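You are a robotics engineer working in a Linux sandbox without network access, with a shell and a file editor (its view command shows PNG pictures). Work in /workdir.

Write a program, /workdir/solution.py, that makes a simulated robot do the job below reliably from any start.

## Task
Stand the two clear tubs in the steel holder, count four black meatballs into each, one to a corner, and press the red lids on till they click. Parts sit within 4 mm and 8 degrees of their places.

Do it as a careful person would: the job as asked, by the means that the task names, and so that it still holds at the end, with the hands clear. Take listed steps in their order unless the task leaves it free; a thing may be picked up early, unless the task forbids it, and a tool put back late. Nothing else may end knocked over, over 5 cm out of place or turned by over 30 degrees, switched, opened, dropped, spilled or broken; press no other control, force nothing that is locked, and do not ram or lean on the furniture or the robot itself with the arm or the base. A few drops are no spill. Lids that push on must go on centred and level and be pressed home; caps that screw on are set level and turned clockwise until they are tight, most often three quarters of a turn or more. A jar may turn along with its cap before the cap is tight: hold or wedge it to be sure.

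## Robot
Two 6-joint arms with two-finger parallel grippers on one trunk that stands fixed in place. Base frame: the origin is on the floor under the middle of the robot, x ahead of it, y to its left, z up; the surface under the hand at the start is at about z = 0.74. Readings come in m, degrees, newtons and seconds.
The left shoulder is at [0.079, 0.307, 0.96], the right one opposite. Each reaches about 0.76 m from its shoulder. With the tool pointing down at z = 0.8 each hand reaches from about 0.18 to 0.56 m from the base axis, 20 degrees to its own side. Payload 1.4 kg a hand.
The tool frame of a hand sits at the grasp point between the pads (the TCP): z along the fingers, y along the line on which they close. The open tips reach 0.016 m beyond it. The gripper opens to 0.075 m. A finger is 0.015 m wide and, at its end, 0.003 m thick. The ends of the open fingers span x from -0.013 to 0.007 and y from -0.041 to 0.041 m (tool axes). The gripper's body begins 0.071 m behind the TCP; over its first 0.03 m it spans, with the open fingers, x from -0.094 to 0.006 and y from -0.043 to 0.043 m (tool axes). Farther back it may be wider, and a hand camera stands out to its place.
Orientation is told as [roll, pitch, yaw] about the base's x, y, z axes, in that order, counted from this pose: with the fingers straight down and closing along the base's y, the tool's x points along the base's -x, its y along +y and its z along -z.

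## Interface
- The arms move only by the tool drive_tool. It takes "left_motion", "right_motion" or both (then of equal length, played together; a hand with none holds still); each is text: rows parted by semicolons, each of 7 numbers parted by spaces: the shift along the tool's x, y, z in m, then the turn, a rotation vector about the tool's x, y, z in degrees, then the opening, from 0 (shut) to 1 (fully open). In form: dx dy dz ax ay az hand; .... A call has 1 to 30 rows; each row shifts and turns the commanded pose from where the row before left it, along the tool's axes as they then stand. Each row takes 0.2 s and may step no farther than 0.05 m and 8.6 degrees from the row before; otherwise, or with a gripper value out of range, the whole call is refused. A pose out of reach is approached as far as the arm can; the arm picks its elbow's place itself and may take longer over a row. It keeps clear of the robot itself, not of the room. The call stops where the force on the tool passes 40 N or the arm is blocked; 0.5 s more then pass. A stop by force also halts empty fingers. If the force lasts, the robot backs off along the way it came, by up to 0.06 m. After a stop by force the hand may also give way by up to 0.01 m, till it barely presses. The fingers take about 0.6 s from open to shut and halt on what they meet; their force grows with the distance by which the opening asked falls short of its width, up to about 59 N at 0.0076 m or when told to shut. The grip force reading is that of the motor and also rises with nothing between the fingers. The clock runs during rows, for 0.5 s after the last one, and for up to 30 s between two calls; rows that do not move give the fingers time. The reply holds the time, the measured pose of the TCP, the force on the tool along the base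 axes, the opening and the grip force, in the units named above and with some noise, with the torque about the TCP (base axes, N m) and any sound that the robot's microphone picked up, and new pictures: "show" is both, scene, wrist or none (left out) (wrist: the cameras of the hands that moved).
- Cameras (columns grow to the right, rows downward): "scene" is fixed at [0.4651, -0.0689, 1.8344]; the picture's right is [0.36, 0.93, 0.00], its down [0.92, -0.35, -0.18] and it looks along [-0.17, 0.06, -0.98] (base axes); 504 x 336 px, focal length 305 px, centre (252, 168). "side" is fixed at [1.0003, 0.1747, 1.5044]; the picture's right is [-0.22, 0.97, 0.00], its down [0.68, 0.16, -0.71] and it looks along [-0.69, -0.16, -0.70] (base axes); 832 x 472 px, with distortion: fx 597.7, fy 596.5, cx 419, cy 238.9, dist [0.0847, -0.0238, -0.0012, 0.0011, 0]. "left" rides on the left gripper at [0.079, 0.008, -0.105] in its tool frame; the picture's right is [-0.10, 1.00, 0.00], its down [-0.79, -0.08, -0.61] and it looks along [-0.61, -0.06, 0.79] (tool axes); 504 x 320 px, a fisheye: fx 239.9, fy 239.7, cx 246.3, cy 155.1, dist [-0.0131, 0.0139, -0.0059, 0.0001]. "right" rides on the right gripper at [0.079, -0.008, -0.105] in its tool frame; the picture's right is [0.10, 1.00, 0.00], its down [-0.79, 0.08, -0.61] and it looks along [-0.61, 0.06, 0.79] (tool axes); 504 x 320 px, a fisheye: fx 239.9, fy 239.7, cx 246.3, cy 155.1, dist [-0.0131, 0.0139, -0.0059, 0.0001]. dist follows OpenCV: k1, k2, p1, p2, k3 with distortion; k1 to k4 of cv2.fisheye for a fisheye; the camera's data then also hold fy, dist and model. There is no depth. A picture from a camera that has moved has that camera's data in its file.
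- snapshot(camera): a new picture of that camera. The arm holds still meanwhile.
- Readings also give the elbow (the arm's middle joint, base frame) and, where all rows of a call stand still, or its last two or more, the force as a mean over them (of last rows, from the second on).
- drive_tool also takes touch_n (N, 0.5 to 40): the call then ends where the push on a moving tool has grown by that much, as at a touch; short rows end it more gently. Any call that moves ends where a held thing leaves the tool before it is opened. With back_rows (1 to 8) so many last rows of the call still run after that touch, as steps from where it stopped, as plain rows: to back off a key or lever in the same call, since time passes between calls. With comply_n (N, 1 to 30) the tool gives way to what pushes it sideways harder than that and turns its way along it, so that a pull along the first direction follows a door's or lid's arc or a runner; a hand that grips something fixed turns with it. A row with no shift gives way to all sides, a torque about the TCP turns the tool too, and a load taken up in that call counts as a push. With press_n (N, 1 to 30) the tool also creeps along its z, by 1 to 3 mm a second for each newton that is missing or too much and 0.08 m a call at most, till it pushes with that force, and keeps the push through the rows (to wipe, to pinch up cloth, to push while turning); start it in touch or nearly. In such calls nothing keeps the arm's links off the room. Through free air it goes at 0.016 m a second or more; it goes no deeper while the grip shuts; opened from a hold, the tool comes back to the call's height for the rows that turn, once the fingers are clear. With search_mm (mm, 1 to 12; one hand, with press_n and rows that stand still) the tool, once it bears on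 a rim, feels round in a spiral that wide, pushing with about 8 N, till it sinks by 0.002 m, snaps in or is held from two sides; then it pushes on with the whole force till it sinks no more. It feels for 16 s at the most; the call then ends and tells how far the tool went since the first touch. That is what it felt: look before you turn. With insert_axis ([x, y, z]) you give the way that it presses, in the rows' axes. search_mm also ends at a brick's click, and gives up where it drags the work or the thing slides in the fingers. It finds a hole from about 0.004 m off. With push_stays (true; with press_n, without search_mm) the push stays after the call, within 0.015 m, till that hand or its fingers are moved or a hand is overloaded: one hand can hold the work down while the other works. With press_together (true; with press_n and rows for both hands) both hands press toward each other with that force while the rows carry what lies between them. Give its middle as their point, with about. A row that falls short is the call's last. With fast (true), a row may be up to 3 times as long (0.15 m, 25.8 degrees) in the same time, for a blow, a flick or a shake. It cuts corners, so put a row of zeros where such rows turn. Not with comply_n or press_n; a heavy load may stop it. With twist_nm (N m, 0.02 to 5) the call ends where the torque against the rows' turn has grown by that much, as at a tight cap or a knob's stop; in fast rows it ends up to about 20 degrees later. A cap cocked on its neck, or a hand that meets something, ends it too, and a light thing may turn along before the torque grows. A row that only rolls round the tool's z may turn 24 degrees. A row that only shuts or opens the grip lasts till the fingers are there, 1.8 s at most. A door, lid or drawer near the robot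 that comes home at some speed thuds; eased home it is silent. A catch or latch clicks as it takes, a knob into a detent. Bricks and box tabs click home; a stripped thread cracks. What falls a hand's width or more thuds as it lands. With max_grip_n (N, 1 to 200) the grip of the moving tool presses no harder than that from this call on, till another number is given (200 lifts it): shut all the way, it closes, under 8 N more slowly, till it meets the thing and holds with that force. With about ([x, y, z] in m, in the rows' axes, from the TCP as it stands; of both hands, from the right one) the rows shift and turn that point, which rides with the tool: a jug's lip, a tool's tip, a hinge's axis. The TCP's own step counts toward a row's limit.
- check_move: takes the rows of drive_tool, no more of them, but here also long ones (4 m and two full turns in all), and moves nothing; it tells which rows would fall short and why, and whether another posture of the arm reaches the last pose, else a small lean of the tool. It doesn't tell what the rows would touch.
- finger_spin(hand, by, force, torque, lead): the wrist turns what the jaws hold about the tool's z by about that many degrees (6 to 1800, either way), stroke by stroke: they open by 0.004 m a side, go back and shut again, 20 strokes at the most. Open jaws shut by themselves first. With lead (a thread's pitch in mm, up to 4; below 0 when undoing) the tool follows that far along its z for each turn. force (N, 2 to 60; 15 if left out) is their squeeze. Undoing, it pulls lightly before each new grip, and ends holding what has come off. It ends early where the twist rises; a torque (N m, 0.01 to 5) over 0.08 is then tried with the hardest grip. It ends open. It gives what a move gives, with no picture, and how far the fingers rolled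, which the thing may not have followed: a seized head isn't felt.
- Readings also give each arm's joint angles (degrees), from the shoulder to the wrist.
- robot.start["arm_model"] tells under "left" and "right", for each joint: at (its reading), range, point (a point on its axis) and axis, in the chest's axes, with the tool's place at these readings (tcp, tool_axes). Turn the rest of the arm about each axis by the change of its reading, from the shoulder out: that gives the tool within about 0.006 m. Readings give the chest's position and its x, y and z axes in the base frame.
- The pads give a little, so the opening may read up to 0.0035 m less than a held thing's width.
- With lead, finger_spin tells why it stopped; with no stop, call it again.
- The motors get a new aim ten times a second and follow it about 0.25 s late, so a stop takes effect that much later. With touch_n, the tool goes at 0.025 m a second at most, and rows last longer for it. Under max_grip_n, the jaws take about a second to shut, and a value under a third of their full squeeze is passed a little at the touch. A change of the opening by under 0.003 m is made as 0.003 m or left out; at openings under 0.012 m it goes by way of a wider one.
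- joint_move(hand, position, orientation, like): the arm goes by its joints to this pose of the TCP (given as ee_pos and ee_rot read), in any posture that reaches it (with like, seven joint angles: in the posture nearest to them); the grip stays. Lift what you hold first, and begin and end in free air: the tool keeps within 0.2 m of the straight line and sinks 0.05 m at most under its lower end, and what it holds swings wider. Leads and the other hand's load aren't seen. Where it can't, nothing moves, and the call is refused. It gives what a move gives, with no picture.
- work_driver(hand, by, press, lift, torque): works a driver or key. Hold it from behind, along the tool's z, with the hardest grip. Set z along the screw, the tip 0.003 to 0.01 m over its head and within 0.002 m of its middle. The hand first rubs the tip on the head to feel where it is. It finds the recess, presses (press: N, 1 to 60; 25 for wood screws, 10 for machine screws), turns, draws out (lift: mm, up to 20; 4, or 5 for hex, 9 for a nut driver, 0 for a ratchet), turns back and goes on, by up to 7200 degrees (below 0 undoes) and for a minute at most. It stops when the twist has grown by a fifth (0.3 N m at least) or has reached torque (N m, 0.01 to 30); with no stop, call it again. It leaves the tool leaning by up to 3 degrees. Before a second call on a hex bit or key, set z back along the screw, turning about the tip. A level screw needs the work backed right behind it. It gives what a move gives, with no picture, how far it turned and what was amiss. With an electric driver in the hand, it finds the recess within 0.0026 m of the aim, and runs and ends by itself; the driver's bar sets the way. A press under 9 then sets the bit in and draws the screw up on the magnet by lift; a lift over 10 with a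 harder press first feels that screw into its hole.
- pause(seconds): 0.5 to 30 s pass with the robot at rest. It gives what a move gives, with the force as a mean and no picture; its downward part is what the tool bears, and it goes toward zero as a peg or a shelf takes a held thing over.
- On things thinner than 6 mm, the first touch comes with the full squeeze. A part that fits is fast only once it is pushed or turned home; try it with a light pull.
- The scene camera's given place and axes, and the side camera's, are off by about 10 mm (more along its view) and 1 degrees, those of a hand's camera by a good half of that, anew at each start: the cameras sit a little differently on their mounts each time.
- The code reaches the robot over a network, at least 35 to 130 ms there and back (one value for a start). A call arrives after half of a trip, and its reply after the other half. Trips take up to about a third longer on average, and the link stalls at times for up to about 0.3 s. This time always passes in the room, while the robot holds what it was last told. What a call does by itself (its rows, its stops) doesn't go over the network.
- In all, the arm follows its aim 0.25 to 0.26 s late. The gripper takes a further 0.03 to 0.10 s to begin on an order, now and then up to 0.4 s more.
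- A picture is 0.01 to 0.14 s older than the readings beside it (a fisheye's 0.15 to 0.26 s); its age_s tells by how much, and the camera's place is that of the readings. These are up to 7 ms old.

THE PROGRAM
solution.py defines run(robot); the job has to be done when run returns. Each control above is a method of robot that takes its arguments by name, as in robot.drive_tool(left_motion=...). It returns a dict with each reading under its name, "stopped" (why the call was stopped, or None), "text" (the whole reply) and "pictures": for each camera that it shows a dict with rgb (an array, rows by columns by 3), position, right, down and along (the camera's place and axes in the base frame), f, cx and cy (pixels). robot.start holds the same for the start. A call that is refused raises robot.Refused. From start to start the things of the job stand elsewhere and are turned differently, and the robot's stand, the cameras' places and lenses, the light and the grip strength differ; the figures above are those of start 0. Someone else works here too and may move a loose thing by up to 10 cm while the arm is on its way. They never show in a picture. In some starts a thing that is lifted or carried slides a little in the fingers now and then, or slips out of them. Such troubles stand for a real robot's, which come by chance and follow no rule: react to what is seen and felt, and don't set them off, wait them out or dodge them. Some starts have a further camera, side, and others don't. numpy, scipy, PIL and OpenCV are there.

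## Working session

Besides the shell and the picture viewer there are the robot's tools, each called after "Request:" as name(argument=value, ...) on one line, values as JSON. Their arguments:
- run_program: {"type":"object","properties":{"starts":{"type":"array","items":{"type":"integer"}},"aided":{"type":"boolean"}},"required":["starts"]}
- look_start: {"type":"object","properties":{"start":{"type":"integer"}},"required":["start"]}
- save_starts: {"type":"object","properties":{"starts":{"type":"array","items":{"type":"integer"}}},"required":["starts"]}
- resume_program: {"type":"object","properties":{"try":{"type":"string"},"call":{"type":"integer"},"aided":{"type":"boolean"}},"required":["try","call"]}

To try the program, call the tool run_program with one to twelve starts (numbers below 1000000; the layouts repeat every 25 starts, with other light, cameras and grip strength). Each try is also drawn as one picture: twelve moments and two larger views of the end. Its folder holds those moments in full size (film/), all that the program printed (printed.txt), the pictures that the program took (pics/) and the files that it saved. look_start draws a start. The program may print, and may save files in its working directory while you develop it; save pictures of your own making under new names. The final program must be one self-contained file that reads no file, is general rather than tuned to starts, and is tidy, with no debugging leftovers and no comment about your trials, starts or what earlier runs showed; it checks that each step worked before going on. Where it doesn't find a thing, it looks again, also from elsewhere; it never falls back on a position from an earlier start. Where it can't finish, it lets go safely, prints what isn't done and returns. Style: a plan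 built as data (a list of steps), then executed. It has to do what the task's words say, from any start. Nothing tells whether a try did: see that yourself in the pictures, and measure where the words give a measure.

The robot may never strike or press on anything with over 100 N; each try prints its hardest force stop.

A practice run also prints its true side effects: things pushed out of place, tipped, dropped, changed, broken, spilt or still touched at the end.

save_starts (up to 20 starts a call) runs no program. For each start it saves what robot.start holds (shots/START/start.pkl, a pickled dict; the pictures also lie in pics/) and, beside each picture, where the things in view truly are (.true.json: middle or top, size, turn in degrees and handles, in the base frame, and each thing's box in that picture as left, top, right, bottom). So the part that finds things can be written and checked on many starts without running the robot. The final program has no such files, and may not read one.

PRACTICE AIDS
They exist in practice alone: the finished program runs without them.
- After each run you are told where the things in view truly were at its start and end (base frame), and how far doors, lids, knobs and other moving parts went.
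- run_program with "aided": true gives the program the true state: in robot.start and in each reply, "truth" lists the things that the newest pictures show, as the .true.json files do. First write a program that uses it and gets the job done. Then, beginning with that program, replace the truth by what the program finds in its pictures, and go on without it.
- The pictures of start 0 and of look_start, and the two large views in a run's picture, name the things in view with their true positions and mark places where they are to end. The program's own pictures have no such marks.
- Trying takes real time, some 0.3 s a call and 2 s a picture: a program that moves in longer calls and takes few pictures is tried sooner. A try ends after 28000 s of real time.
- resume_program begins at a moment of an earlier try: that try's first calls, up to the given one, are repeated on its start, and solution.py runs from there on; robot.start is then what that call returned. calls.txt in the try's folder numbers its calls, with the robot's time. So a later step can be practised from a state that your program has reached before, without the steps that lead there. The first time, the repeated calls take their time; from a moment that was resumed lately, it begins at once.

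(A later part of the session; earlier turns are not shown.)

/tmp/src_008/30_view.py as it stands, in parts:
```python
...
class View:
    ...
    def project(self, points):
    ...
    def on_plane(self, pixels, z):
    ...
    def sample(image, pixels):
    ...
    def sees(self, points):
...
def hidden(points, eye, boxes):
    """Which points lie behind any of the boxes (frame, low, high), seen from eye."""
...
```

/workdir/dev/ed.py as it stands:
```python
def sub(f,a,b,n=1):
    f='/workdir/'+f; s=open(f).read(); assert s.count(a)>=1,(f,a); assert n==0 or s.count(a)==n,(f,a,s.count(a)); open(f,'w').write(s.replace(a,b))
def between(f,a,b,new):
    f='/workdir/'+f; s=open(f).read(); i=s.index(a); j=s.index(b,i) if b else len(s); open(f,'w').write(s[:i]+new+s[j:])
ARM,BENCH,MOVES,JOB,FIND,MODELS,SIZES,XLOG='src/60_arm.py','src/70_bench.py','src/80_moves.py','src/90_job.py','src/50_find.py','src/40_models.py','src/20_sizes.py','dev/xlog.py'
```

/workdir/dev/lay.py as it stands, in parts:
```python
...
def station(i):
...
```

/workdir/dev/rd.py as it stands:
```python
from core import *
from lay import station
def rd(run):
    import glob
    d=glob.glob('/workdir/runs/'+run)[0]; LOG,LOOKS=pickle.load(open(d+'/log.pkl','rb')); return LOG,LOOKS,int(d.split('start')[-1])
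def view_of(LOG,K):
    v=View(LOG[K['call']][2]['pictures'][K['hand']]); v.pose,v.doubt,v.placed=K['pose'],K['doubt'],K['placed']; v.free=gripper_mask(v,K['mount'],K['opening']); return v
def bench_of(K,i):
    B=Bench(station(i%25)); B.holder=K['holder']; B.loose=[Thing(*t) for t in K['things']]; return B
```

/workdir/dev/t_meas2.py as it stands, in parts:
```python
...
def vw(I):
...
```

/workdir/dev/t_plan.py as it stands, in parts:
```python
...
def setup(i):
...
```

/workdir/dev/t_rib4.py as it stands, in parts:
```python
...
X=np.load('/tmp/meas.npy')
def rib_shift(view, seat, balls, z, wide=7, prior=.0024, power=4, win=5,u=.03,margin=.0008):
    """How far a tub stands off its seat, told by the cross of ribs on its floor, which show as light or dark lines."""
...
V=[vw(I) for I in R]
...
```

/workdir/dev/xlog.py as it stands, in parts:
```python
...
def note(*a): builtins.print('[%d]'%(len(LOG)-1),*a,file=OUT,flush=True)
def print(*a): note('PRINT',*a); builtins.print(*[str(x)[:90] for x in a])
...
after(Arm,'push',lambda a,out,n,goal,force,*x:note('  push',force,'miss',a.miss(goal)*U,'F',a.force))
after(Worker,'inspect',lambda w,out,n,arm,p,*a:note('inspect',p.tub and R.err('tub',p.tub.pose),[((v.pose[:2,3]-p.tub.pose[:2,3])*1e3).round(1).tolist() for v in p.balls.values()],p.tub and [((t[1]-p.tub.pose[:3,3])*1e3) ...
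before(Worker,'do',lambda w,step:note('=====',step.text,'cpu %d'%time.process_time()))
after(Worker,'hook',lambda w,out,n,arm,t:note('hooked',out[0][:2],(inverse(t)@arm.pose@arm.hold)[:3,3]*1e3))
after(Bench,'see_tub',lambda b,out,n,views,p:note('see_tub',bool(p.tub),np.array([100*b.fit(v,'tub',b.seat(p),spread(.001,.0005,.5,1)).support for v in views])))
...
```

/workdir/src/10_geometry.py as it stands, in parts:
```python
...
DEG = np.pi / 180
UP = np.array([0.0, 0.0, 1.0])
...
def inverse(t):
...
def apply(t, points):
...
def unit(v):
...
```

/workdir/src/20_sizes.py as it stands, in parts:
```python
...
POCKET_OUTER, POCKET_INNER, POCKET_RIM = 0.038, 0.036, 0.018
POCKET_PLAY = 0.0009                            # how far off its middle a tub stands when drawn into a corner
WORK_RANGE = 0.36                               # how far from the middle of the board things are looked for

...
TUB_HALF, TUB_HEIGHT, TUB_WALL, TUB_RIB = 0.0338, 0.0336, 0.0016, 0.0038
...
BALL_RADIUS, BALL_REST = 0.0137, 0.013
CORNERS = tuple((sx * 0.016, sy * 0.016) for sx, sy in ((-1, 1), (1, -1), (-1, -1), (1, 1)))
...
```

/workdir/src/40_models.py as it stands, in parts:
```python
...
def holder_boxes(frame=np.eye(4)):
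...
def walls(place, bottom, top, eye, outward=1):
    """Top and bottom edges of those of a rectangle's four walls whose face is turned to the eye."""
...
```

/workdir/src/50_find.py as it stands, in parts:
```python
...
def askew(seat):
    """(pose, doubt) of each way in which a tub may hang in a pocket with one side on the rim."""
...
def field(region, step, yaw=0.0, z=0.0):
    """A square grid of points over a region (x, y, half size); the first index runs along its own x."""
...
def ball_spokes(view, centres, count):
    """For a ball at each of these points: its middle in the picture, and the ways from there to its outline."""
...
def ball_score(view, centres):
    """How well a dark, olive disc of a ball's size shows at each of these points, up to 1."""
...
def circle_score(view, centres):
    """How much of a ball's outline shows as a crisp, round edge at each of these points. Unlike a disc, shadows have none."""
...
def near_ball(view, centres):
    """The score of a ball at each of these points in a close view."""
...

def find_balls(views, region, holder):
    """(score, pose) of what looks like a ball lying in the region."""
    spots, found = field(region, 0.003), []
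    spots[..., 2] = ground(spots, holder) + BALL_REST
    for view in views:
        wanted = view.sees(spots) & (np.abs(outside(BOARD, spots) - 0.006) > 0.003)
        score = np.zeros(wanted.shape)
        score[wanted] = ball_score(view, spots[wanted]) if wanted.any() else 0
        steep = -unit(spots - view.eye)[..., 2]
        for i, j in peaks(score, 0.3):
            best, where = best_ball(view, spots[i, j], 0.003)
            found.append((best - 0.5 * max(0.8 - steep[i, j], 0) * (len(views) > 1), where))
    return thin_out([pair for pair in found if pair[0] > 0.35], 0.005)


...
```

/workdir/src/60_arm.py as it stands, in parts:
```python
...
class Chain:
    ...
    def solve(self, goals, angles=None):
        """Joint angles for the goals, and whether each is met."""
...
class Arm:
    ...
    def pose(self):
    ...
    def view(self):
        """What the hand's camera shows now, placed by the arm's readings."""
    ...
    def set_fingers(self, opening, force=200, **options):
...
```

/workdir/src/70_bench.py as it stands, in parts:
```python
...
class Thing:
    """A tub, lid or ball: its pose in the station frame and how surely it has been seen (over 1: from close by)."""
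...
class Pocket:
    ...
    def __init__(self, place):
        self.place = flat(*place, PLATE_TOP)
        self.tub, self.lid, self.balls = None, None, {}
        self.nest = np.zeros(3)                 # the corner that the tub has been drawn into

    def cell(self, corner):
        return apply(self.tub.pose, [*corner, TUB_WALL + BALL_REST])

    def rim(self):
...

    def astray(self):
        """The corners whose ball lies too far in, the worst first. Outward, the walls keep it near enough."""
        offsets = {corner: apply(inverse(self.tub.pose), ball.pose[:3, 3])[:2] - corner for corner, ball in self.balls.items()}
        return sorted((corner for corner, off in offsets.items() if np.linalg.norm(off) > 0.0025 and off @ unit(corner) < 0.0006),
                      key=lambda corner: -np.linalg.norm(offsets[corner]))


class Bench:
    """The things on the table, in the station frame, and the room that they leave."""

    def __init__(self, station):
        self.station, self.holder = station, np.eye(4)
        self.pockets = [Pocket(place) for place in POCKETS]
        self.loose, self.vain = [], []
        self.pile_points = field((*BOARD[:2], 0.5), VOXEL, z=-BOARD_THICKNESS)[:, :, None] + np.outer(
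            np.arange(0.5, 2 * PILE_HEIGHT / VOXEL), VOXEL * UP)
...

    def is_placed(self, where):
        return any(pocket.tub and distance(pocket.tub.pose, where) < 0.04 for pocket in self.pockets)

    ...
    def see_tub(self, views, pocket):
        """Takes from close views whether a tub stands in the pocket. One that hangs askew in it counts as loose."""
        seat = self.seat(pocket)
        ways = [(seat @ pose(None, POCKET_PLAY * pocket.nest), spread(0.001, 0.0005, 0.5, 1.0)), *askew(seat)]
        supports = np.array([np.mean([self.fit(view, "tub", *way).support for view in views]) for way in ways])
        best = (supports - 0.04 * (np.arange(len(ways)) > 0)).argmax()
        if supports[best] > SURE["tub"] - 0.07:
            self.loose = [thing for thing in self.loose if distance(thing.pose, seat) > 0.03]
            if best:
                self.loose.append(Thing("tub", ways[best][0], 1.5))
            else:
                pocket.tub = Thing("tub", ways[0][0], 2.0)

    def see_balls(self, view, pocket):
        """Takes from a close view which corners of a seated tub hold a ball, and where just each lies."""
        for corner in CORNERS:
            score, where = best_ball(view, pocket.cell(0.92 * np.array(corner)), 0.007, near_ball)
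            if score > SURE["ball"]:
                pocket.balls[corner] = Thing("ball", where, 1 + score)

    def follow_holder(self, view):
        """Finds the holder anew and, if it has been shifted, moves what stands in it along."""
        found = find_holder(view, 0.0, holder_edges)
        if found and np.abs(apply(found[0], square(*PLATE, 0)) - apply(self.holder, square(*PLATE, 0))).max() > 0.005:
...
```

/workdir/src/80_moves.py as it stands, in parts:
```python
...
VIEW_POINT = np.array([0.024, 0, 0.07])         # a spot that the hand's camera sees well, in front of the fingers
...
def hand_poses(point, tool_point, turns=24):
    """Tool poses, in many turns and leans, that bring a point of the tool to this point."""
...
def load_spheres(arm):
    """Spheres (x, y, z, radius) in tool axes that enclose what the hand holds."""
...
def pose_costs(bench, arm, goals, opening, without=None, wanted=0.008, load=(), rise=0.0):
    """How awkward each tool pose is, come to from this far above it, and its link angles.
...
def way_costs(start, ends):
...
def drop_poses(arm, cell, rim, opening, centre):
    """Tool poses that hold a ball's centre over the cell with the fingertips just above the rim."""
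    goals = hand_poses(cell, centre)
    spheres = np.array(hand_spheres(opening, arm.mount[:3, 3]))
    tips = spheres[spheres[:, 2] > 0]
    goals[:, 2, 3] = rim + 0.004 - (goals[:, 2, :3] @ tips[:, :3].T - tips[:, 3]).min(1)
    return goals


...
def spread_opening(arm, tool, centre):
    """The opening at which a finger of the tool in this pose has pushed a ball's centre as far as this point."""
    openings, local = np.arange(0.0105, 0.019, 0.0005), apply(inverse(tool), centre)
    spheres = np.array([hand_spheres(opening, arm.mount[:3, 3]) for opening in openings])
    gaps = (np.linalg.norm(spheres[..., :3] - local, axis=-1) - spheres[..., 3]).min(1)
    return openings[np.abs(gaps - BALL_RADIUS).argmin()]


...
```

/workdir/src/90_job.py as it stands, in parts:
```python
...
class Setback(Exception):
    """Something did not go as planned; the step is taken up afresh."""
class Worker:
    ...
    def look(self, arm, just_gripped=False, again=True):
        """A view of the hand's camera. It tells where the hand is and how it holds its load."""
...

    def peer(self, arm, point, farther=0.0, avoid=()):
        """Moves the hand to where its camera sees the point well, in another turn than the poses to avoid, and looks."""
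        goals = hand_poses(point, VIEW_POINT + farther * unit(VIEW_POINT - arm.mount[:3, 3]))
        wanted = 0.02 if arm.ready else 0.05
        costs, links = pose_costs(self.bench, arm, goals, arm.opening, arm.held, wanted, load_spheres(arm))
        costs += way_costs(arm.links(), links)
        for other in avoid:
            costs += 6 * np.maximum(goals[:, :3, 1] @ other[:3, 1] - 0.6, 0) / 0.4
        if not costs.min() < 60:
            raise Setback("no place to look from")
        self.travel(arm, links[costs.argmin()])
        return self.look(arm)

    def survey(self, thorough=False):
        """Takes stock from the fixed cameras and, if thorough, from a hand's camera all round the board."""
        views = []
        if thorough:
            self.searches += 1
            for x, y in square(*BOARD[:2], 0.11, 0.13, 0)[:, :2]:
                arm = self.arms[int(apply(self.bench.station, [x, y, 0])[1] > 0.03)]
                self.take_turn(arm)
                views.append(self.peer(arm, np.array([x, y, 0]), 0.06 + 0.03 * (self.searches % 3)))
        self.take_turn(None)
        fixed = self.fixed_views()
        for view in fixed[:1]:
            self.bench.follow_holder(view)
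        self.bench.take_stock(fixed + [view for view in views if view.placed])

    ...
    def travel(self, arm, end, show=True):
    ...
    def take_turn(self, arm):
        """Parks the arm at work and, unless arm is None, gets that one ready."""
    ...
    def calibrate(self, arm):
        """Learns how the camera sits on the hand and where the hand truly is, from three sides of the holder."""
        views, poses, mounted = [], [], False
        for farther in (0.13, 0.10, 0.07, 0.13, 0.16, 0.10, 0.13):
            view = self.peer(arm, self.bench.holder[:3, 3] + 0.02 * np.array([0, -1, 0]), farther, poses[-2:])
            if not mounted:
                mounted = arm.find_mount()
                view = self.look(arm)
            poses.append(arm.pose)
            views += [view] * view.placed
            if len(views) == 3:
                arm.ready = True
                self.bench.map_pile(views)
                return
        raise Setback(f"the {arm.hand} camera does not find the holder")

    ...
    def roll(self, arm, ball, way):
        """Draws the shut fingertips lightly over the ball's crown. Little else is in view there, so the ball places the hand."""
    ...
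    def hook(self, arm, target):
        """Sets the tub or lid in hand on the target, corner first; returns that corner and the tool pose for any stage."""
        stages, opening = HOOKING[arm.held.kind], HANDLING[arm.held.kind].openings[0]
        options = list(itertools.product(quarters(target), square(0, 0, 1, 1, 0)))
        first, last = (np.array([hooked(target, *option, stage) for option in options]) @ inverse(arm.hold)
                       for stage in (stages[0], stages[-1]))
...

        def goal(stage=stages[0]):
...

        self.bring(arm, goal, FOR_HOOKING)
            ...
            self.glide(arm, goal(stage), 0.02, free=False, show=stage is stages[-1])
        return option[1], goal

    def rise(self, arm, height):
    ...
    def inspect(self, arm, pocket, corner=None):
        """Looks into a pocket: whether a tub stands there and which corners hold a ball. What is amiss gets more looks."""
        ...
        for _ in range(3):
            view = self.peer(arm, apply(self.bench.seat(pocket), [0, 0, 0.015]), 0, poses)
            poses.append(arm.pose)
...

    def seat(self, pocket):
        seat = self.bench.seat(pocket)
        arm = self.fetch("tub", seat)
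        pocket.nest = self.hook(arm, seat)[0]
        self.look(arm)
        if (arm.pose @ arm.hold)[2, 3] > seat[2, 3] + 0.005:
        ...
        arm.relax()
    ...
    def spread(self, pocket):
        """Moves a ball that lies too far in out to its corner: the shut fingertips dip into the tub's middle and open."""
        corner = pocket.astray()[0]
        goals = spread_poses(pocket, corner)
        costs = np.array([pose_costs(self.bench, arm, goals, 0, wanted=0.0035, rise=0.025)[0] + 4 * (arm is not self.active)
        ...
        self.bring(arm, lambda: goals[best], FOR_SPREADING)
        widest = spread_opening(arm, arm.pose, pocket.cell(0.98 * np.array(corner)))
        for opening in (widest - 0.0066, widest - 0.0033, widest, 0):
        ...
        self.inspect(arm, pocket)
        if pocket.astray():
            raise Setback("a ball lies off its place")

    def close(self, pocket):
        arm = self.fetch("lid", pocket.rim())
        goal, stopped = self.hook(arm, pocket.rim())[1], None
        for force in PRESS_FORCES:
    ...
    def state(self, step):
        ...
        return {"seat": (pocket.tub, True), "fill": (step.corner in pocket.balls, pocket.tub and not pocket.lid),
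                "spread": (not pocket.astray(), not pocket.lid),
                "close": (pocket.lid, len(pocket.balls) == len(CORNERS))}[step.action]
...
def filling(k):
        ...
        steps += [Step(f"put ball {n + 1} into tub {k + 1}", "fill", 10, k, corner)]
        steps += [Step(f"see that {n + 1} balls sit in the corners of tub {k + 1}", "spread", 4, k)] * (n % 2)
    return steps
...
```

```bash
cd /workdir/dev; cat t_plan.py | head -40; cat > t_steep.py <<'EOF'
from t_plan import *
seen=set()
for i in range(25):
    key=tuple(station(i)[:2,3].round(2))
    if key in seen: continue
    seen.add(key)
    W,B=setup(i)
    for p in B.pockets: p.tub=Thing('tub',B.seat(p),2)
    B.loose=[t for t in B.loose if t.kind!='tub']
    for p in B.pockets:
        out=[]; point=apply(B.seat(p),[0,0,.015])
        for a in W.arms:
            g=hand_poses(point,VIEW_POINT); co,L=pose_costs(B,a,g,.036,None,.02)
            sl=np.degrees(np.arccos(unit((g@a.mount)[:,:3,3]-point)[:,2]))
            o=[]
            for w in(0,2,6):
                c=co+w*(sl/20)**2; b=c.argmin(); o.append('%.1f/%d'%(co[b],sl[b]) if np.isfinite(c[b]) else '-')
            out.append(a.hand[0]+' '+' '.join(o))
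        print(i,apply(B.station,point),out)
EOF
OMP_NUM_THREADS=1 python t_steep.py
```

```text
from core import *
from lay import station
def setup(i):
    class R: start=data.start(i)
    W=Worker(R); F=station(i); B=W.bench=Bench(F)
    for a in W.arms: a.station=F; a.angles=PARKED.copy(); a.ready=True
    for t in data.truth(i):
        for k,n,dz in(('tub','portion',.0168),('lid','lid',.0123),('ball','ball',0)):
            if n in t['name']:
                c=apply(inverse(F),t['centre']); B.loose.append(Thing(k,flat(*c[:2],c[2]-dz,0 if k=='ball' else (t['yaw']+135)*DEG),2))
    return W,B
def txt(g):
    if not g: return 'NONE'
    t=g.thing.pose@g.hold; return '%s%.0f/%d'%(g.arm.hand[0],g.cost-2,np.arccos(min(1,-t[2,2]))/DEG)
if __name__=='__main__':
  for i in map(int,sys.argv[1:]):
    W,B=setup(i); out=[]
    for p in B.pockets:
        g=W.best_grasp([t for t in B.loose if t.kind=='tub'],W.arms,B.seat(p)); out.append(txt(g)); B.loose.remove(g.thing if g else [t for t in B.loose if t.kind=='tub'][0]); p.tub=Thing('tub',B.seat(p),2)
    out.append('|')
    for p in B.pockets:
        for c in CORNERS:
            g=W.best_grasp([t for t in B.loose if t.kind=='ball'],W.arms,pose(None,p.cell(c))); out.append(txt(g))
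            if g: B.loose.remove(g.thing)
    out.append('|')
    for p in B.pockets:
        g=W.best_grasp([t for t in B.loose if t.kind=='lid'],W.arms,p.rim()); out.append(txt(g))
        if g: B.loose.remove(g.thing); p.lid=Thing('lid',p.rim(),2)
    print(i,*out,flush=True)
0 [ 0.5  -0.05  0.77] ['r 0.0/17 0.2/7 0.6/3', 'l 1.3/45 4.8/3 4.8/3']
0 [ 0.44 -0.12  0.77] ['r 0.0/17 0.2/7 0.6/3', 'l 1.2/3 1.2/3 1.2/3']
1 [ 0.47 -0.02  0.77] ['r 0.0/17 0.2/8 0.6/3', 'l 0.0/17 0.2/7 0.6/3']
1 [ 0.4  -0.09  0.77] ['r 0.0/17 0.2/8 0.6/3', 'l 0.0/17 0.2/7 0.6/3']
3 [ 0.47 -0.16  0.77] ['r 0.0/17 0.2/8 0.6/3', 'l 2.0/52 2.0/52 2.0/52']
3 [ 0.4  -0.23  0.77] ['r 0.0/17 0.2/8 0.6/3', 'l 2.5/52 2.5/52 2.5/52']
4 [ 0.47 -0.09  0.77] ['r 0.0/17 0.2/7 0.6/3', 'l 0.6/3 0.6/3 0.6/3']
4 [ 0.4  -0.16  0.77] ['r 0.0/17 0.2/7 0.6/3', 'l 1.3/45 5.2/3 5.2/3']
6 [ 0.43 -0.05  0.77] ['r 0.0/17 0.2/8 0.6/3', 'l 0.1/17 0.2/8 0.6/3']
6 [ 0.37 -0.12  0.77] ['r 0.0/17 0.2/8 0.6/3', 'l 0.1/17 0.2/8 0.6/3']
8 [ 0.54 -0.09  0.77] ['r 0.2/18 0.2/8 0.6/3', 'l 2.0/52 2.0/52 2.0/52']
8 [ 0.47 -0.16  0.77] ['r 0.0/18 0.2/8 0.6/3', 'l 2.0/52 2.0/52 2.0/52']
11 [0.54 0.05 0.77] ['r 2.0/52 6.0/3 6.0/3', 'l 0.2/7 0.2/7 0.6/3']
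11 [ 0.47 -0.02  0.77] ['r 0.0/17 0.2/8 0.6/3', 'l 0.0/17 0.2/7 0.6/3']
13 [0.58 0.02 0.77] ['r 2.0/52 2.0/52 2.0/52', 'l 1.5/45 6.6/3 6.6/3']
13 [ 0.51 -0.05  0.77] ['r 0.0/17 0.2/7 0.6/3', 'l 1.3/45 5.3/3 5.3/3']
15 [0.5  0.02 0.77] ['r 0.6/3 0.6/3 0.6/3', 'l 0.2/7 0.2/7 0.6/3']
15 [ 0.44 -0.05  0.77] ['r 0.0/17 0.2/7 0.6/3', 'l 0.1/17 0.2/7 0.6/3']
18 [ 0.5  -0.13  0.77] ['r 0.0/17 0.2/8 0.6/3', 'l 2.0/52 2.0/52 2.0/52']
18 [ 0.44 -0.19  0.77] ['r 0.0/17 0.2/8 0.6/3', 'l 2.0/52 2.0/52 2.0/52']
```

```bash
cd /workdir/dev; cat > t_ballfine.py <<'EOF'
from t_rib4 import *
import t_rib4
def outline_centre(view,centre,rng=.25,n=36,it=2):
    img=cv2.GaussianBlur(np.log(view.value+8),(0,0),.7)
    sh=np.linspace(1-rng,1+rng,21)
    for _ in range(it):
        middle,spokes=ball_spokes(view,centre,n)
        prof=view.sample(img,middle+sh[:,None,None]*spokes)
        g=np.gradient(prof,axis=0); g=np.maximum(g,0)*np.exp(-((sh-.98)/.15)**2)[:,None]
        w=g**3+1e-12; r=(sh@w)/w.sum(0); wt=np.tanh(g.max(0)/.02)
        pts=middle+r[:,None]*spokes; a=np.arange(n)*2*np.pi/n; A=np.c_[np.ones(n),np.cos(a),np.sin(a)]
        co=np.linalg.solve(A.T@(A*wt[:,None])+np.diag([3,.5,.5]),A.T@(wt*(r-.98)))
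        centre=view.on_plane(middle[0]+co[1]*spokes[0]+co[2]*spokes[n//4],centre[2])
    return centre
def soft(view,centre,T,within=.003):
    spots=field((*centre[:2],within+1e-4),within/6,z=centre[2]).reshape(-1,3); s=near_ball(view,spots); w=np.exp((s-s.max())/T); return w@spots/w.sum()
def soft2(view,centre,T,within=.003):
    spots=field((*centre[:2],within+1e-4),within/6,z=centre[2]).reshape(-1,3); s=circle_score(view,spots)+ball_score(view,spots); w=np.exp((s-s.max())/T); return w@spots/w.sum()
M={'now':lambda v,c:c,'fine':lambda v,c:soft(v,c,.03),'fine.1':lambda v,c:soft(v,c,.1),'fine.2':lambda v,c:soft(v,c,.2),'mix':lambda v,c:soft2(v,c,.1),'outline':outline_centre,'outline1':lambda v,c:outline_centre(v,c,it=1)}
E={k:[] for k in M}; S=[]
for n,I in enumerate(R):
    t_rib4.I=I; Y=X[X[:,0]==n]; balls=np.c_[Y[:,6:8]/1e3,np.full(len(Y),.0222)]; sh,q=rib_shift(V[n],I['seat'],balls,z=.005,wide=6,power=3,win=3,prior=.0022,margin=.0015); tub=apply(I['seat'],sh)[:2]*1e3
    e=V[n].eye-I['seat'][:3,3]
    for y,b in zip(Y,balls):
        S.append([np.linalg.norm(e[:2]/e[2]),*y[4:6]])
        for k,f in M.items(): E[k].append(f(V[n],b)[:2]*1e3-tub-(y[8:10]-y[11:13]))
S=np.array(S); sl=S[:,0]
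for k,e in E.items():
    e=np.array(e); print('%-9s'%k,'by slant',np.array([e[(sl>a)&(sl<b)].std() for a,b in((0,.3),(.3,.6),(.6,1),(1,9))]),'outward',(e*S[:,1:])[sl<.45].mean(0),'p',np.percentile(np.linalg.norm(e[sl<.3],axis=1),[50,90,99]))
EOF
OMP_NUM_THREADS=1 python t_ballfine.py
```

```text
now       by slant [0.62 0.74 0.89 1.15] outward [0.16 0.11] p [0.75 1.31 1.73]
fine      by slant [0.6  0.74 0.9  1.16] outward [0.15 0.12] p [0.71 1.24 1.6 ]
fine.1    by slant [0.57 0.69 0.85 1.14] outward [0.13 0.09] p [0.69 1.25 1.56]
fine.2    by slant [0.57 0.69 0.86 1.14] outward [0.14 0.09] p [0.66 1.21 1.58]
mix       by slant [0.64 0.76 0.95 1.26] outward [0.19 0.16] p [0.77 1.34 1.78]
outline   by slant [0.57 0.75 0.92 1.22] outward [0.16 0.09] p [0.65 1.23 1.68]
outline1  by slant [0.58 0.72 0.89 1.18] outward [0.16 0.1 ] p [0.66 1.2  1.64]
```

```bash
cd /workdir/dev; cat > /tmp/e2.py <<'EOF'
from ed import *
sub(SIZES,"POCKET_PLAY = 0.0009                            # how far off its middle a tub stands when drawn into a corner\n","")
sub(FIND,'''def find_balls(views, region, holder):''','''def tub_shift(view, seat, balls, boxes):
    """How far a tub stands off its seat. The cross of ribs on its floor tells, as light or dark lines between the balls."""
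    offsets, shift = np.linspace(-0.005, 0.005, 41), np.zeros(3)
    strips = np.stack(np.meshgrid(offsets, np.linspace(-0.03, 0.03, 61), [TUB_RIB + 0.001]), -1)[:, :, 0]
    for axis, order in enumerate(([0, 1, 2], [1, 0, 2])):
        spots = apply(seat, strips[..., order])
        clear = view.sees(spots) & ~hidden(spots, view.eye, boxes)
        for ball in balls:
            clear &= np.linalg.norm(np.cross(ball - view.eye, unit(spots - view.eye)), axis=-1) > BALL_RADIUS + 0.0015
        clear = ndimage.minimum_filter1d(clear, 13, axis=1, mode="constant")
        light = ndimage.gaussian_filter1d(np.log(view.sample(view.light, view.project(spots)) + 16), 1, axis=1)
        left, right = (ndimage.uniform_filter1d((light - np.roll(light, k, 1)) * clear, 3, axis=0) for k in (6, -6))
        ridge = np.tanh(np.minimum(np.abs(left), np.abs(right)) / 0.03) * (left * right > 0) * clear
        shares = (ridge.sum(0) / np.maximum(clear.sum(0), 8) + 0.02) ** 3 * np.exp(-(offsets / 0.0024) ** 4)
        shift[axis] = shares @ offsets / shares.sum()
    return shift


def find_balls(views, region, holder):''')
between(BENCH,"        self.nest = np.zeros(3)","    def cell(self, corner)",'''        self.measured = False                   # whether the balls were last seen from about straight above
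        self.pushes = dict.fromkeys(CORNERS, 0)

''')
between(BENCH,"    def astray(self):","class Bench:",'''    def offset(self, corner):
        """How far out from its place the corner's ball lies, toward each of its two walls."""
        return (apply(inverse(self.tub.pose), self.balls[corner].pose[:3, 3])[:2] - corner) * np.sign(corner)

    def astray(self):
        """The corners whose ball lies too far in, the worst first. Outward, the walls keep it near enough."""
        gaps = {corner: np.linalg.norm(self.offset(corner)) for corner in self.balls}
        return [corner for corner in sorted(gaps, key=gaps.get, reverse=True)
                if gaps[corner] > max(0.0026, np.linalg.norm(np.maximum(self.offset(corner), 0)) + 0.0005)]


''')
sub(BENCH,"ways = [(seat @ pose(None, POCKET_PLAY * pocket.nest), spread(0.001, 0.0005, 0.5, 1.0)), *askew(seat)]","ways = [(seat, spread(0.0012, 0.0005, 0.5, 1.0)), *askew(seat)]")
sub(BENCH,'''pocket.tub = Thing("tub", ways[0][0], 2.0)''','''pocket.tub = Thing("tub", seat, 2.0)''')
sub(BENCH,'''which corners of a seated tub hold a ball, and where just each lies."""''','''which corners of a seated tub hold a ball, and where just they and the tub are."""''')
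sub(BENCH,'''                pocket.balls[corner] = Thing("ball", where, 1 + score)
''','''                pocket.balls[corner] = Thing("ball", where, 1 + score)
        seat, centres = self.seat(pocket), [ball.pose[:3, 3] for ball in pocket.balls.values()]
        pocket.tub.pose = seat @ pose(None, tub_shift(view, seat, centres, holder_boxes(self.holder)))
        pocket.measured = unit(view.eye - seat[:3, 3])[2] > np.cos(22 * DEG)
''')
sub(MOVES,"np.arange(0.0105, 0.019, 0.0005)","np.arange(0.007, 0.02, 0.0005)")
between(JOB,"    def peer(self","    def survey(",'''    def viewpoint(self, arm, point, farther=0.0, avoid=(), steep=False):
        """The cost and posture of the best place to see the point from, in another turn than the poses to avoid."""
        goals = hand_poses(point, VIEW_POINT + farther * unit(VIEW_POINT - arm.mount[:3, 3]))
        wanted = 0.02 if arm.ready else 0.05
        costs, links = pose_costs(self.bench, arm, goals, arm.opening, arm.held, wanted, load_spheres(arm))
        costs += way_costs(arm.links(), links) + steep * 35 * (1 - unit((goals @ arm.mount)[:, :3, 3] - point)[:, 2])
        for other in avoid:
            costs += 6 * np.maximum(goals[:, :3, 1] @ other[:3, 1] - 0.6, 0) / 0.4
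        return costs.min(), links[costs.argmin()]

    def peer(self, arm, point, **wishes):
        """Moves the hand to where its camera sees the point well, and looks."""
        cost, links = self.viewpoint(arm, point, **wishes)
        if not cost < 70:
            raise Setback("no place to look from")
        self.travel(arm, links)
        return self.look(arm)

''')
sub(JOB,"np.array([x, y, 0]), 0.06 + 0.03","np.array([x, y, 0]), farther=0.06 + 0.03")
sub(JOB,"self.bench.holder[:3, 3] + 0.02 * np.array([0, -1, 0]), farther, poses[-2:])","apply(self.bench.holder, [0, -0.02, 0]), farther=farther, avoid=poses[-2:])")
sub(JOB,"corner first; returns that corner and the tool pose for any stage.","corner first; returns the tool pose as a function of the stage.")
sub(JOB,"        return option[1], goal\n","        return goal\n")
sub(JOB,"self.peer(arm, apply(self.bench.seat(pocket), [0, 0, 0.015]), 0, poses)","self.peer(arm, self.bench.middle(pocket), avoid=poses, steep=bool(pocket.tub))")
sub(BENCH,'''    def is_placed(self''','''    def middle(self, pocket):
        return apply(self.seat(pocket), TUB_HEIGHT / 2 * UP)

    def is_placed(self''')
sub(JOB,'''    def seat(self, pocket):''','''    def measure(self, pocket):
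        """Looks into a tub from as straight above as either hand can."""
        costs = [self.viewpoint(arm, self.bench.middle(pocket), steep=True)[0] + 2 * (arm is not self.active) for arm in self.arms]
        self.take_turn(self.arms[np.argmin(costs)])
        self.inspect(self.active, pocket)
        pocket.measured = True

    def seat(self, pocket):''')
sub(JOB,"        pocket.nest = self.hook(arm, seat)[0]\n","        self.hook(arm, seat)\n")
sub(JOB,"self.hook(arm, pocket.rim())[1], None","self.hook(arm, pocket.rim()), None")
sub(JOB,'''        corner = pocket.astray()[0]
''','''        if not pocket.measured:
            self.measure(pocket)
        if not pocket.astray():
            return
        corner = pocket.astray()[0]
''')
between(JOB,"        widest = spread_opening(","        if pocket.astray():\n            raise",'''        outward = max(pocket.offset(corner).mean() - 0.0006, -0.001) + 0.0004 * min(pocket.pushes[corner], 4)
        widest = spread_opening(arm, arm.pose, pocket.cell(corner + outward * np.sign(corner)))
        for opening in (*np.arange(widest, 0.0033, -0.0033)[2::-1], 0):
            arm.set_fingers(opening, 15)
        pocket.pushes[corner] += 1
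        pocket.measured = False
        self.rise(arm, 0.03)
        self.measure(pocket)
''')
sub(JOB,'''"spread": (not pocket.astray(), not pocket.lid),''','''"spread": ((pocket.measured or pocket.lid) and not pocket.astray(), pocket.balls and not pocket.lid),''')
sub(JOB,'''"spread", 4, k)''','''"spread", 7, k)''')
sub(XLOG,"note('hooked',out[0][:2],(inv","note('hooked',(inv")
sub(XLOG,"note('inspect',p.tub and","note('inspect',p.measured,p.tub and")
EOF
PYTHONPATH=. python /tmp/e2.py; cd ..; dev/mk dev/xlog.py; OMP_NUM_THREADS=1 python dev/smoke.py '008*' 200 2>&1 | tail -5; cat > dev/t_m5.py <<'EOF'
from t_meas2 import *
E=[]
for n,I in enumerate(R):
    v=vw(I); K=I['K']; B=bench_of(K,I['s']); p=B.pockets[I['k']]; p.tub=Thing('tub',B.seat(p),2); B.see_balls(v,p); p.astray()
    for c,b in p.balls.items():
        t=min(I['balls'],key=lambda t:np.linalg.norm(t[1]-b.pose[:3,3]))
        E.append([p.measured,*(p.offset(c)-((t[1]-I['tub'][1])[:2]-c)*np.sign(c))*1e3])
E=np.array(E)
for m in(0,1): e=E[E[:,0]==m,1:]; print(m,len(e),e.mean(0),e.std(0))
EOF
cd dev; OMP_NUM_THREADS=1 python t_m5.py; python -c "
import numpy as np
for w in(.007,.0095,.011,.014,.019): print((*np.arange(w, 0.0033, -0.0033)[2::-1], 0))"
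```

```text
not done: see that 2 balls sit in the corners of tub 1
not done: see that 4 balls sit in the corners of tub 1
not done: see that 2 balls sit in the corners of tub 2
not done: see that 4 balls sit in the corners of tub 2
not done: press the lid onto tub 1
0 271 [0.21 0.17] [0.95 0.98]
1 317 [0.14 0.11] [0.61 0.63]
(np.float64(0.0037), np.float64(0.007), 0)
(np.float64(0.0062), np.float64(0.0095), 0)
(np.float64(0.004399999999999999), np.float64(0.007699999999999999), np.float64(0.011), 0)
(np.float64(0.007400000000000002), np.float64(0.010700000000000001), np.float64(0.014), 0)
(np.float64(0.012399999999999998), np.float64(0.0157), np.float64(0.019), 0)
```

```bash
cd /workdir; cat dev/xaim.py; dev/mk dev/xlog.py dev/xaim.py
```

```text
_drop_poses=drop_poses
def drop_poses(arm,cell,rim,opening,centre):
    if arm.held:
        p=min([q for q in W_.bench.pockets if q.tub],key=lambda p:np.linalg.norm(p.tub.pose[:2,3]-cell[:2])); s=np.sign(cell-p.tub.pose[:3,3])*[1,1,0]
        cell=cell-s*[[.004,0,0],[0,.0045,0],[.003,.003,0],[.005,-.001,0],[0,0,0]][(len(p.balls)*2+sum(len(q.balls) for q in W_.bench.pockets)+int(arm.told[2,3]*0))%5]
    return _drop_poses(arm,cell,rim,opening,centre)
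before(Worker,'do',lambda w,s:globals().update(W_=w))
undefined W_ drop_poses
```

Request:
run_program(starts=[601,603,608,613], aided=true)

```text
start 601: the program ran to its end; ended at 743 s after 270 calls; force stops 0; side effects: none; picture: runs/022_start601/film.png
truly, at the start (base frame, m): portion tub middle [0.425, 0.148, 0.766], turned 129.0 degrees; boiled meatball middle [0.558, -0.053, 0.764], turned -100.0 degrees; boiled meatball middle [0.68, -0.108, 0.753], turned -132.0 degrees; boiled meatball middle [0.495, -0.134, 0.764], turned -96.0 degrees; boiled meatball middle [0.459, -0.169, 0.764], turned -42.0 degrees; portion tub middle [0.308, 0.004, 0.767], turned -135.0 degrees; boiled meatball middle [0.619, -0.179, 0.753], turned -147.0 degrees; boiled meatball middle [0.394, -0.264, 0.763], turned 3.0 degrees; boiled meatball middle [0.528, -0.168, 0.764], turned -167.0 degrees; boiled meatball middle [0.494, -0.201, 0.764], turned -33.0 degrees; tub lid middle [0.257, -0.104, 0.762], turned -135.0 degrees; tub lid middle [0.349, -0.196, 0.762], turned -135.0 degrees; grey work board middle [0.407, -0.081, 0.753], turned -135.0 degrees; tub holder middle [0.429, -0.047, 0.759], turned -135.0 degrees; red t-shirt middle [0.632, 0.148, 0.784], its own corners (two of the hem, then the upper outer ends) [[0.572, 0.076, 0.743], [0.626, 0.169, 0.742], [0.667, 0.0, 0.752], [0.541, 0.141, 0.741]], the middle of its top edge [0.733, 0.203, 0.745], 12% lying open
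truly, at the end (base frame, m): portion tub middle [0.402, -0.087, 0.775], turned 135.0 degrees; boiled meatball middle [0.403, -0.112, 0.773], turned -160.0 degrees; boiled meatball middle [0.404, -0.063, 0.773], turned -119.0 degrees; boiled meatball middle [0.493, -0.018, 0.773], turned -73.0 degrees; boiled meatball middle [0.467, -0.041, 0.773], turned -21.0 degrees; portion tub middle [0.469, -0.018, 0.775], turned -135.0 degrees; boiled meatball middle [0.38, -0.088, 0.773], turned -130.0 degrees; boiled meatball middle [0.427, -0.087, 0.773], turned 11.0 degrees; boiled meatball middle [0.447, -0.017, 0.773], turned -152.0 degrees; boiled meatball middle [0.471, 0.004, 0.773], turned 9.0 degrees; tub lid middle [0.402, -0.087, 0.798], turned -135.0 degrees; tub lid middle [0.469, -0.018, 0.798], turned -136.0 degrees

start 603: the program ran to its end; ended at 621 s after 246 calls; force stops 0; side effects: none; picture: runs/022_start603/film.png
truly, at the start (base frame, m): portion tub middle [0.411, -0.043, 0.767], turned -124.0 degrees; boiled meatball middle [0.569, -0.207, 0.764], turned -20.0 degrees; boiled meatball middle [0.582, -0.088, 0.751], turned -64.0 degrees; boiled meatball middle [0.495, -0.276, 0.764], turned -96.0 degrees; boiled meatball middle [0.459, -0.311, 0.764], turned -42.0 degrees; portion tub middle [0.317, -0.109, 0.767], turned 47.0 degrees; boiled meatball middle [0.285, -0.315, 0.763], turned 42.0 degrees; boiled meatball middle [0.525, -0.044, 0.753], turned -37.0 degrees; boiled meatball middle [0.415, -0.425, 0.763], turned -49.0 degrees; boiled meatball middle [0.494, -0.343, 0.764], turned -33.0 degrees; tub lid middle [0.257, -0.245, 0.762], turned -135.0 degrees; tub lid middle [0.359, -0.35, 0.762],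 turned -129.0 degrees; grey work board middle [0.407, -0.223, 0.753], turned -135.0 degrees; tub holder middle [0.429, -0.189, 0.759], turned -135.0 degrees
truly, at the end (base frame, m): portion tub middle [0.47, -0.16, 0.775], turned -135.0 degrees; boiled meatball middle [0.423, -0.229, 0.773], turned -20.0 degrees; boiled meatball middle [0.4, -0.206, 0.771], turned -59.0 degrees; boiled meatball middle [0.446, -0.163, 0.773], turned -58.0 degrees; boiled meatball middle [0.471, -0.183, 0.773], turned -28.0 degrees; portion tub middle [0.402, -0.228, 0.775], turned 45.0 degrees; boiled meatball middle [0.378, -0.228, 0.773], turned 60.0 degrees; boiled meatball middle [0.401, -0.252, 0.773], turned -30.0 degrees; boiled meatball middle [0.495, -0.16, 0.773], turned -36.0 degrees; boiled meatball middle [0.473, -0.138, 0.773], turned -32.0 degrees; tub lid middle [0.402, -0.228, 0.798], turned -135.0 degrees; tub lid middle [0.47, -0.16, 0.798], turned -135.0 degrees; grey work board middle [0.407, -0.223, 0.753], turned -135.0 degrees; tub holder middle [0.429, -0.189, 0.759], turned -135.0 degrees
see that 2 balls sit in the corners of tub 1: a ball lies off its place
see that 2 balls sit in the corners of tub 2: a ball lies off its place
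put ball 3 into tub 2: the ball is not where it was seen

start 608: the program ran to its end; ended at 771 s after 290 calls; force stops 0; side effects: none; picture: runs/022_start608/film.png
truly, at the start (base frame, m): portion tub middle [0.421, 0.033, 0.767], turned 56.0 degrees; boiled meatball middle [0.64, -0.014, 0.751], turned 44.0 degrees; boiled meatball middle [0.602, -0.174, 0.764], turned 6.0 degrees; boiled meatball middle [0.465, -0.03, 0.763], turned 97.0 degrees; boiled meatball middle [0.496, -0.327, 0.763], turned -9.0 degrees; portion tub middle [0.35, -0.056, 0.767], turned 2.0 degrees; boiled meatball middle [0.67, -0.165, 0.764], turned 158.0 degrees; boiled meatball middle [0.611, -0.243, 0.764], turned -75.0 degrees; boiled meatball middle [0.426, -0.225, 0.763], turned 47.0 degrees; boiled meatball middle [0.564, -0.272, 0.764], turned -33.0 degrees; tub lid middle [0.327, -0.175, 0.762], turned -135.0 degrees; tub lid middle [0.379, -0.277, 0.762], turned -132.0 degrees; grey work board middle [0.477, -0.152, 0.753], turned -135.0 degrees; tub holder middle [0.5, -0.118, 0.759], turned -135.0 degrees
truly, at the end (base frame, m): portion tub middle [0.54, -0.088, 0.775], turned 45.0 degrees; boiled meatball middle [0.474, -0.18, 0.772], turned -6.0 degrees; boiled meatball middle [0.497, -0.158, 0.773], turned 40.0 degrees; boiled meatball middle [0.515, -0.088, 0.774], turned 104.0 degrees; boiled meatball middle [0.538, -0.065, 0.773], turned 17.0 degrees; portion tub middle [0.473, -0.158, 0.775], turned -45.0 degrees; boiled meatball middle [0.473, -0.135, 0.773], turned 165.0 degrees; boiled meatball middle [0.449, -0.158, 0.773], turned -63.0 degrees; boiled meatball middle [0.54, -0.113, 0.773], turned 48.0 degrees;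 boiled meatball middle [0.562, -0.089, 0.773], turned -30.0 degrees; tub lid middle [0.473, -0.158, 0.798], turned -134.0 degrees; tub lid middle [0.54, -0.088, 0.798], turned -45.0 degrees
see that 4 balls sit in the corners of tub 1: a ball lies off its place
see that 4 balls sit in the corners of tub 1: a ball lies off its place

start 613: the program ran to its end; ended at 1406 s after 572 calls; force stops 1, the hardest at 40 N; side effects: none; picture: runs/022_start613/film.png
truly, at the start (base frame, m): portion tub middle [0.491, 0.117, 0.767], turned -135.0 degrees; boiled meatball middle [0.662, -0.119, 0.764], turned -7.0 degrees; boiled meatball middle [0.595, 0.108, 0.763], turned -16.0 degrees; boiled meatball middle [0.484, -0.142, 0.763], turned -46.0 degrees; boiled meatball middle [0.645, 0.109, 0.753], turned -144.0 degrees; portion tub middle [0.427, 0.032, 0.767], turned 32.0 degrees; boiled meatball middle [0.431, -0.104, 0.763], turned -129.0 degrees; boiled meatball middle [0.605, -0.073, 0.764], turned 124.0 degrees; boiled meatball middle [0.574, -0.139, 0.764], turned 1.0 degrees; boiled meatball middle [0.575, 0.172, 0.752], turned 96.0 degrees; tub lid middle [0.363, -0.069, 0.762], turned -135.0 degrees; tub lid middle [0.521, -0.221, 0.762], turned 1.0 degrees; tub holder middle [0.535, -0.012, 0.759], turned -135.0 degrees; grey work board middle [0.513, -0.046, 0.753], turned -135.0 degrees
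truly, at the end (base frame, m): portion tub middle [0.442, 0.063, 0.783], turned -50.0 degrees; boiled meatball middle [0.665, -0.118, 0.764], turned -7.0 degrees; boiled meatball middle [0.535, -0.048, 0.773], turned -37.0 degrees; boiled meatball middle [0.446, 0.054, 0.766], turned 96.0 degrees; boiled meatball middle [0.488, -0.051, 0.773], turned -179.0 degrees; portion tub middle [0.51, -0.049, 0.775], turned 45.0 degrees; boiled meatball middle [0.428, 0.075, 0.763], turned -7.0 degrees; boiled meatball middle [0.608, -0.071, 0.764], turned 124.0 degrees; boiled meatball middle [0.509, -0.071, 0.773], turned 1.0 degrees; boiled meatball middle [0.509, -0.026, 0.773], turned -140.0 degrees; tub lid middle [0.366, -0.082, 0.762], turned -46.0 degrees; tub lid middle [0.51, -0.049, 0.798], turned 45.0 degrees
see that 4 balls sit in the corners of tub 1: a ball lies off its place
see that 4 balls sit in the corners of tub 1: a ball lies off its place
press the lid onto tub 1: the lid did not click
press the lid onto tub 1: the lid did not click
press the lid onto tub 1: the lid did not click
press the lid onto tub 1: the lid did not click
press the lid onto tub 1: the lid did not click
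press the lid onto tub 1: the lid did not click
press the lid onto tub 1: the lid did not click
press the lid onto tub 1: the lid did not click
press the lid onto tub 1: the lid did not click
press the lid onto tub 1: the lid did not click
press the lid onto tub 2: the right hand does not get to its place
not done: press the lid onto tub 1
```

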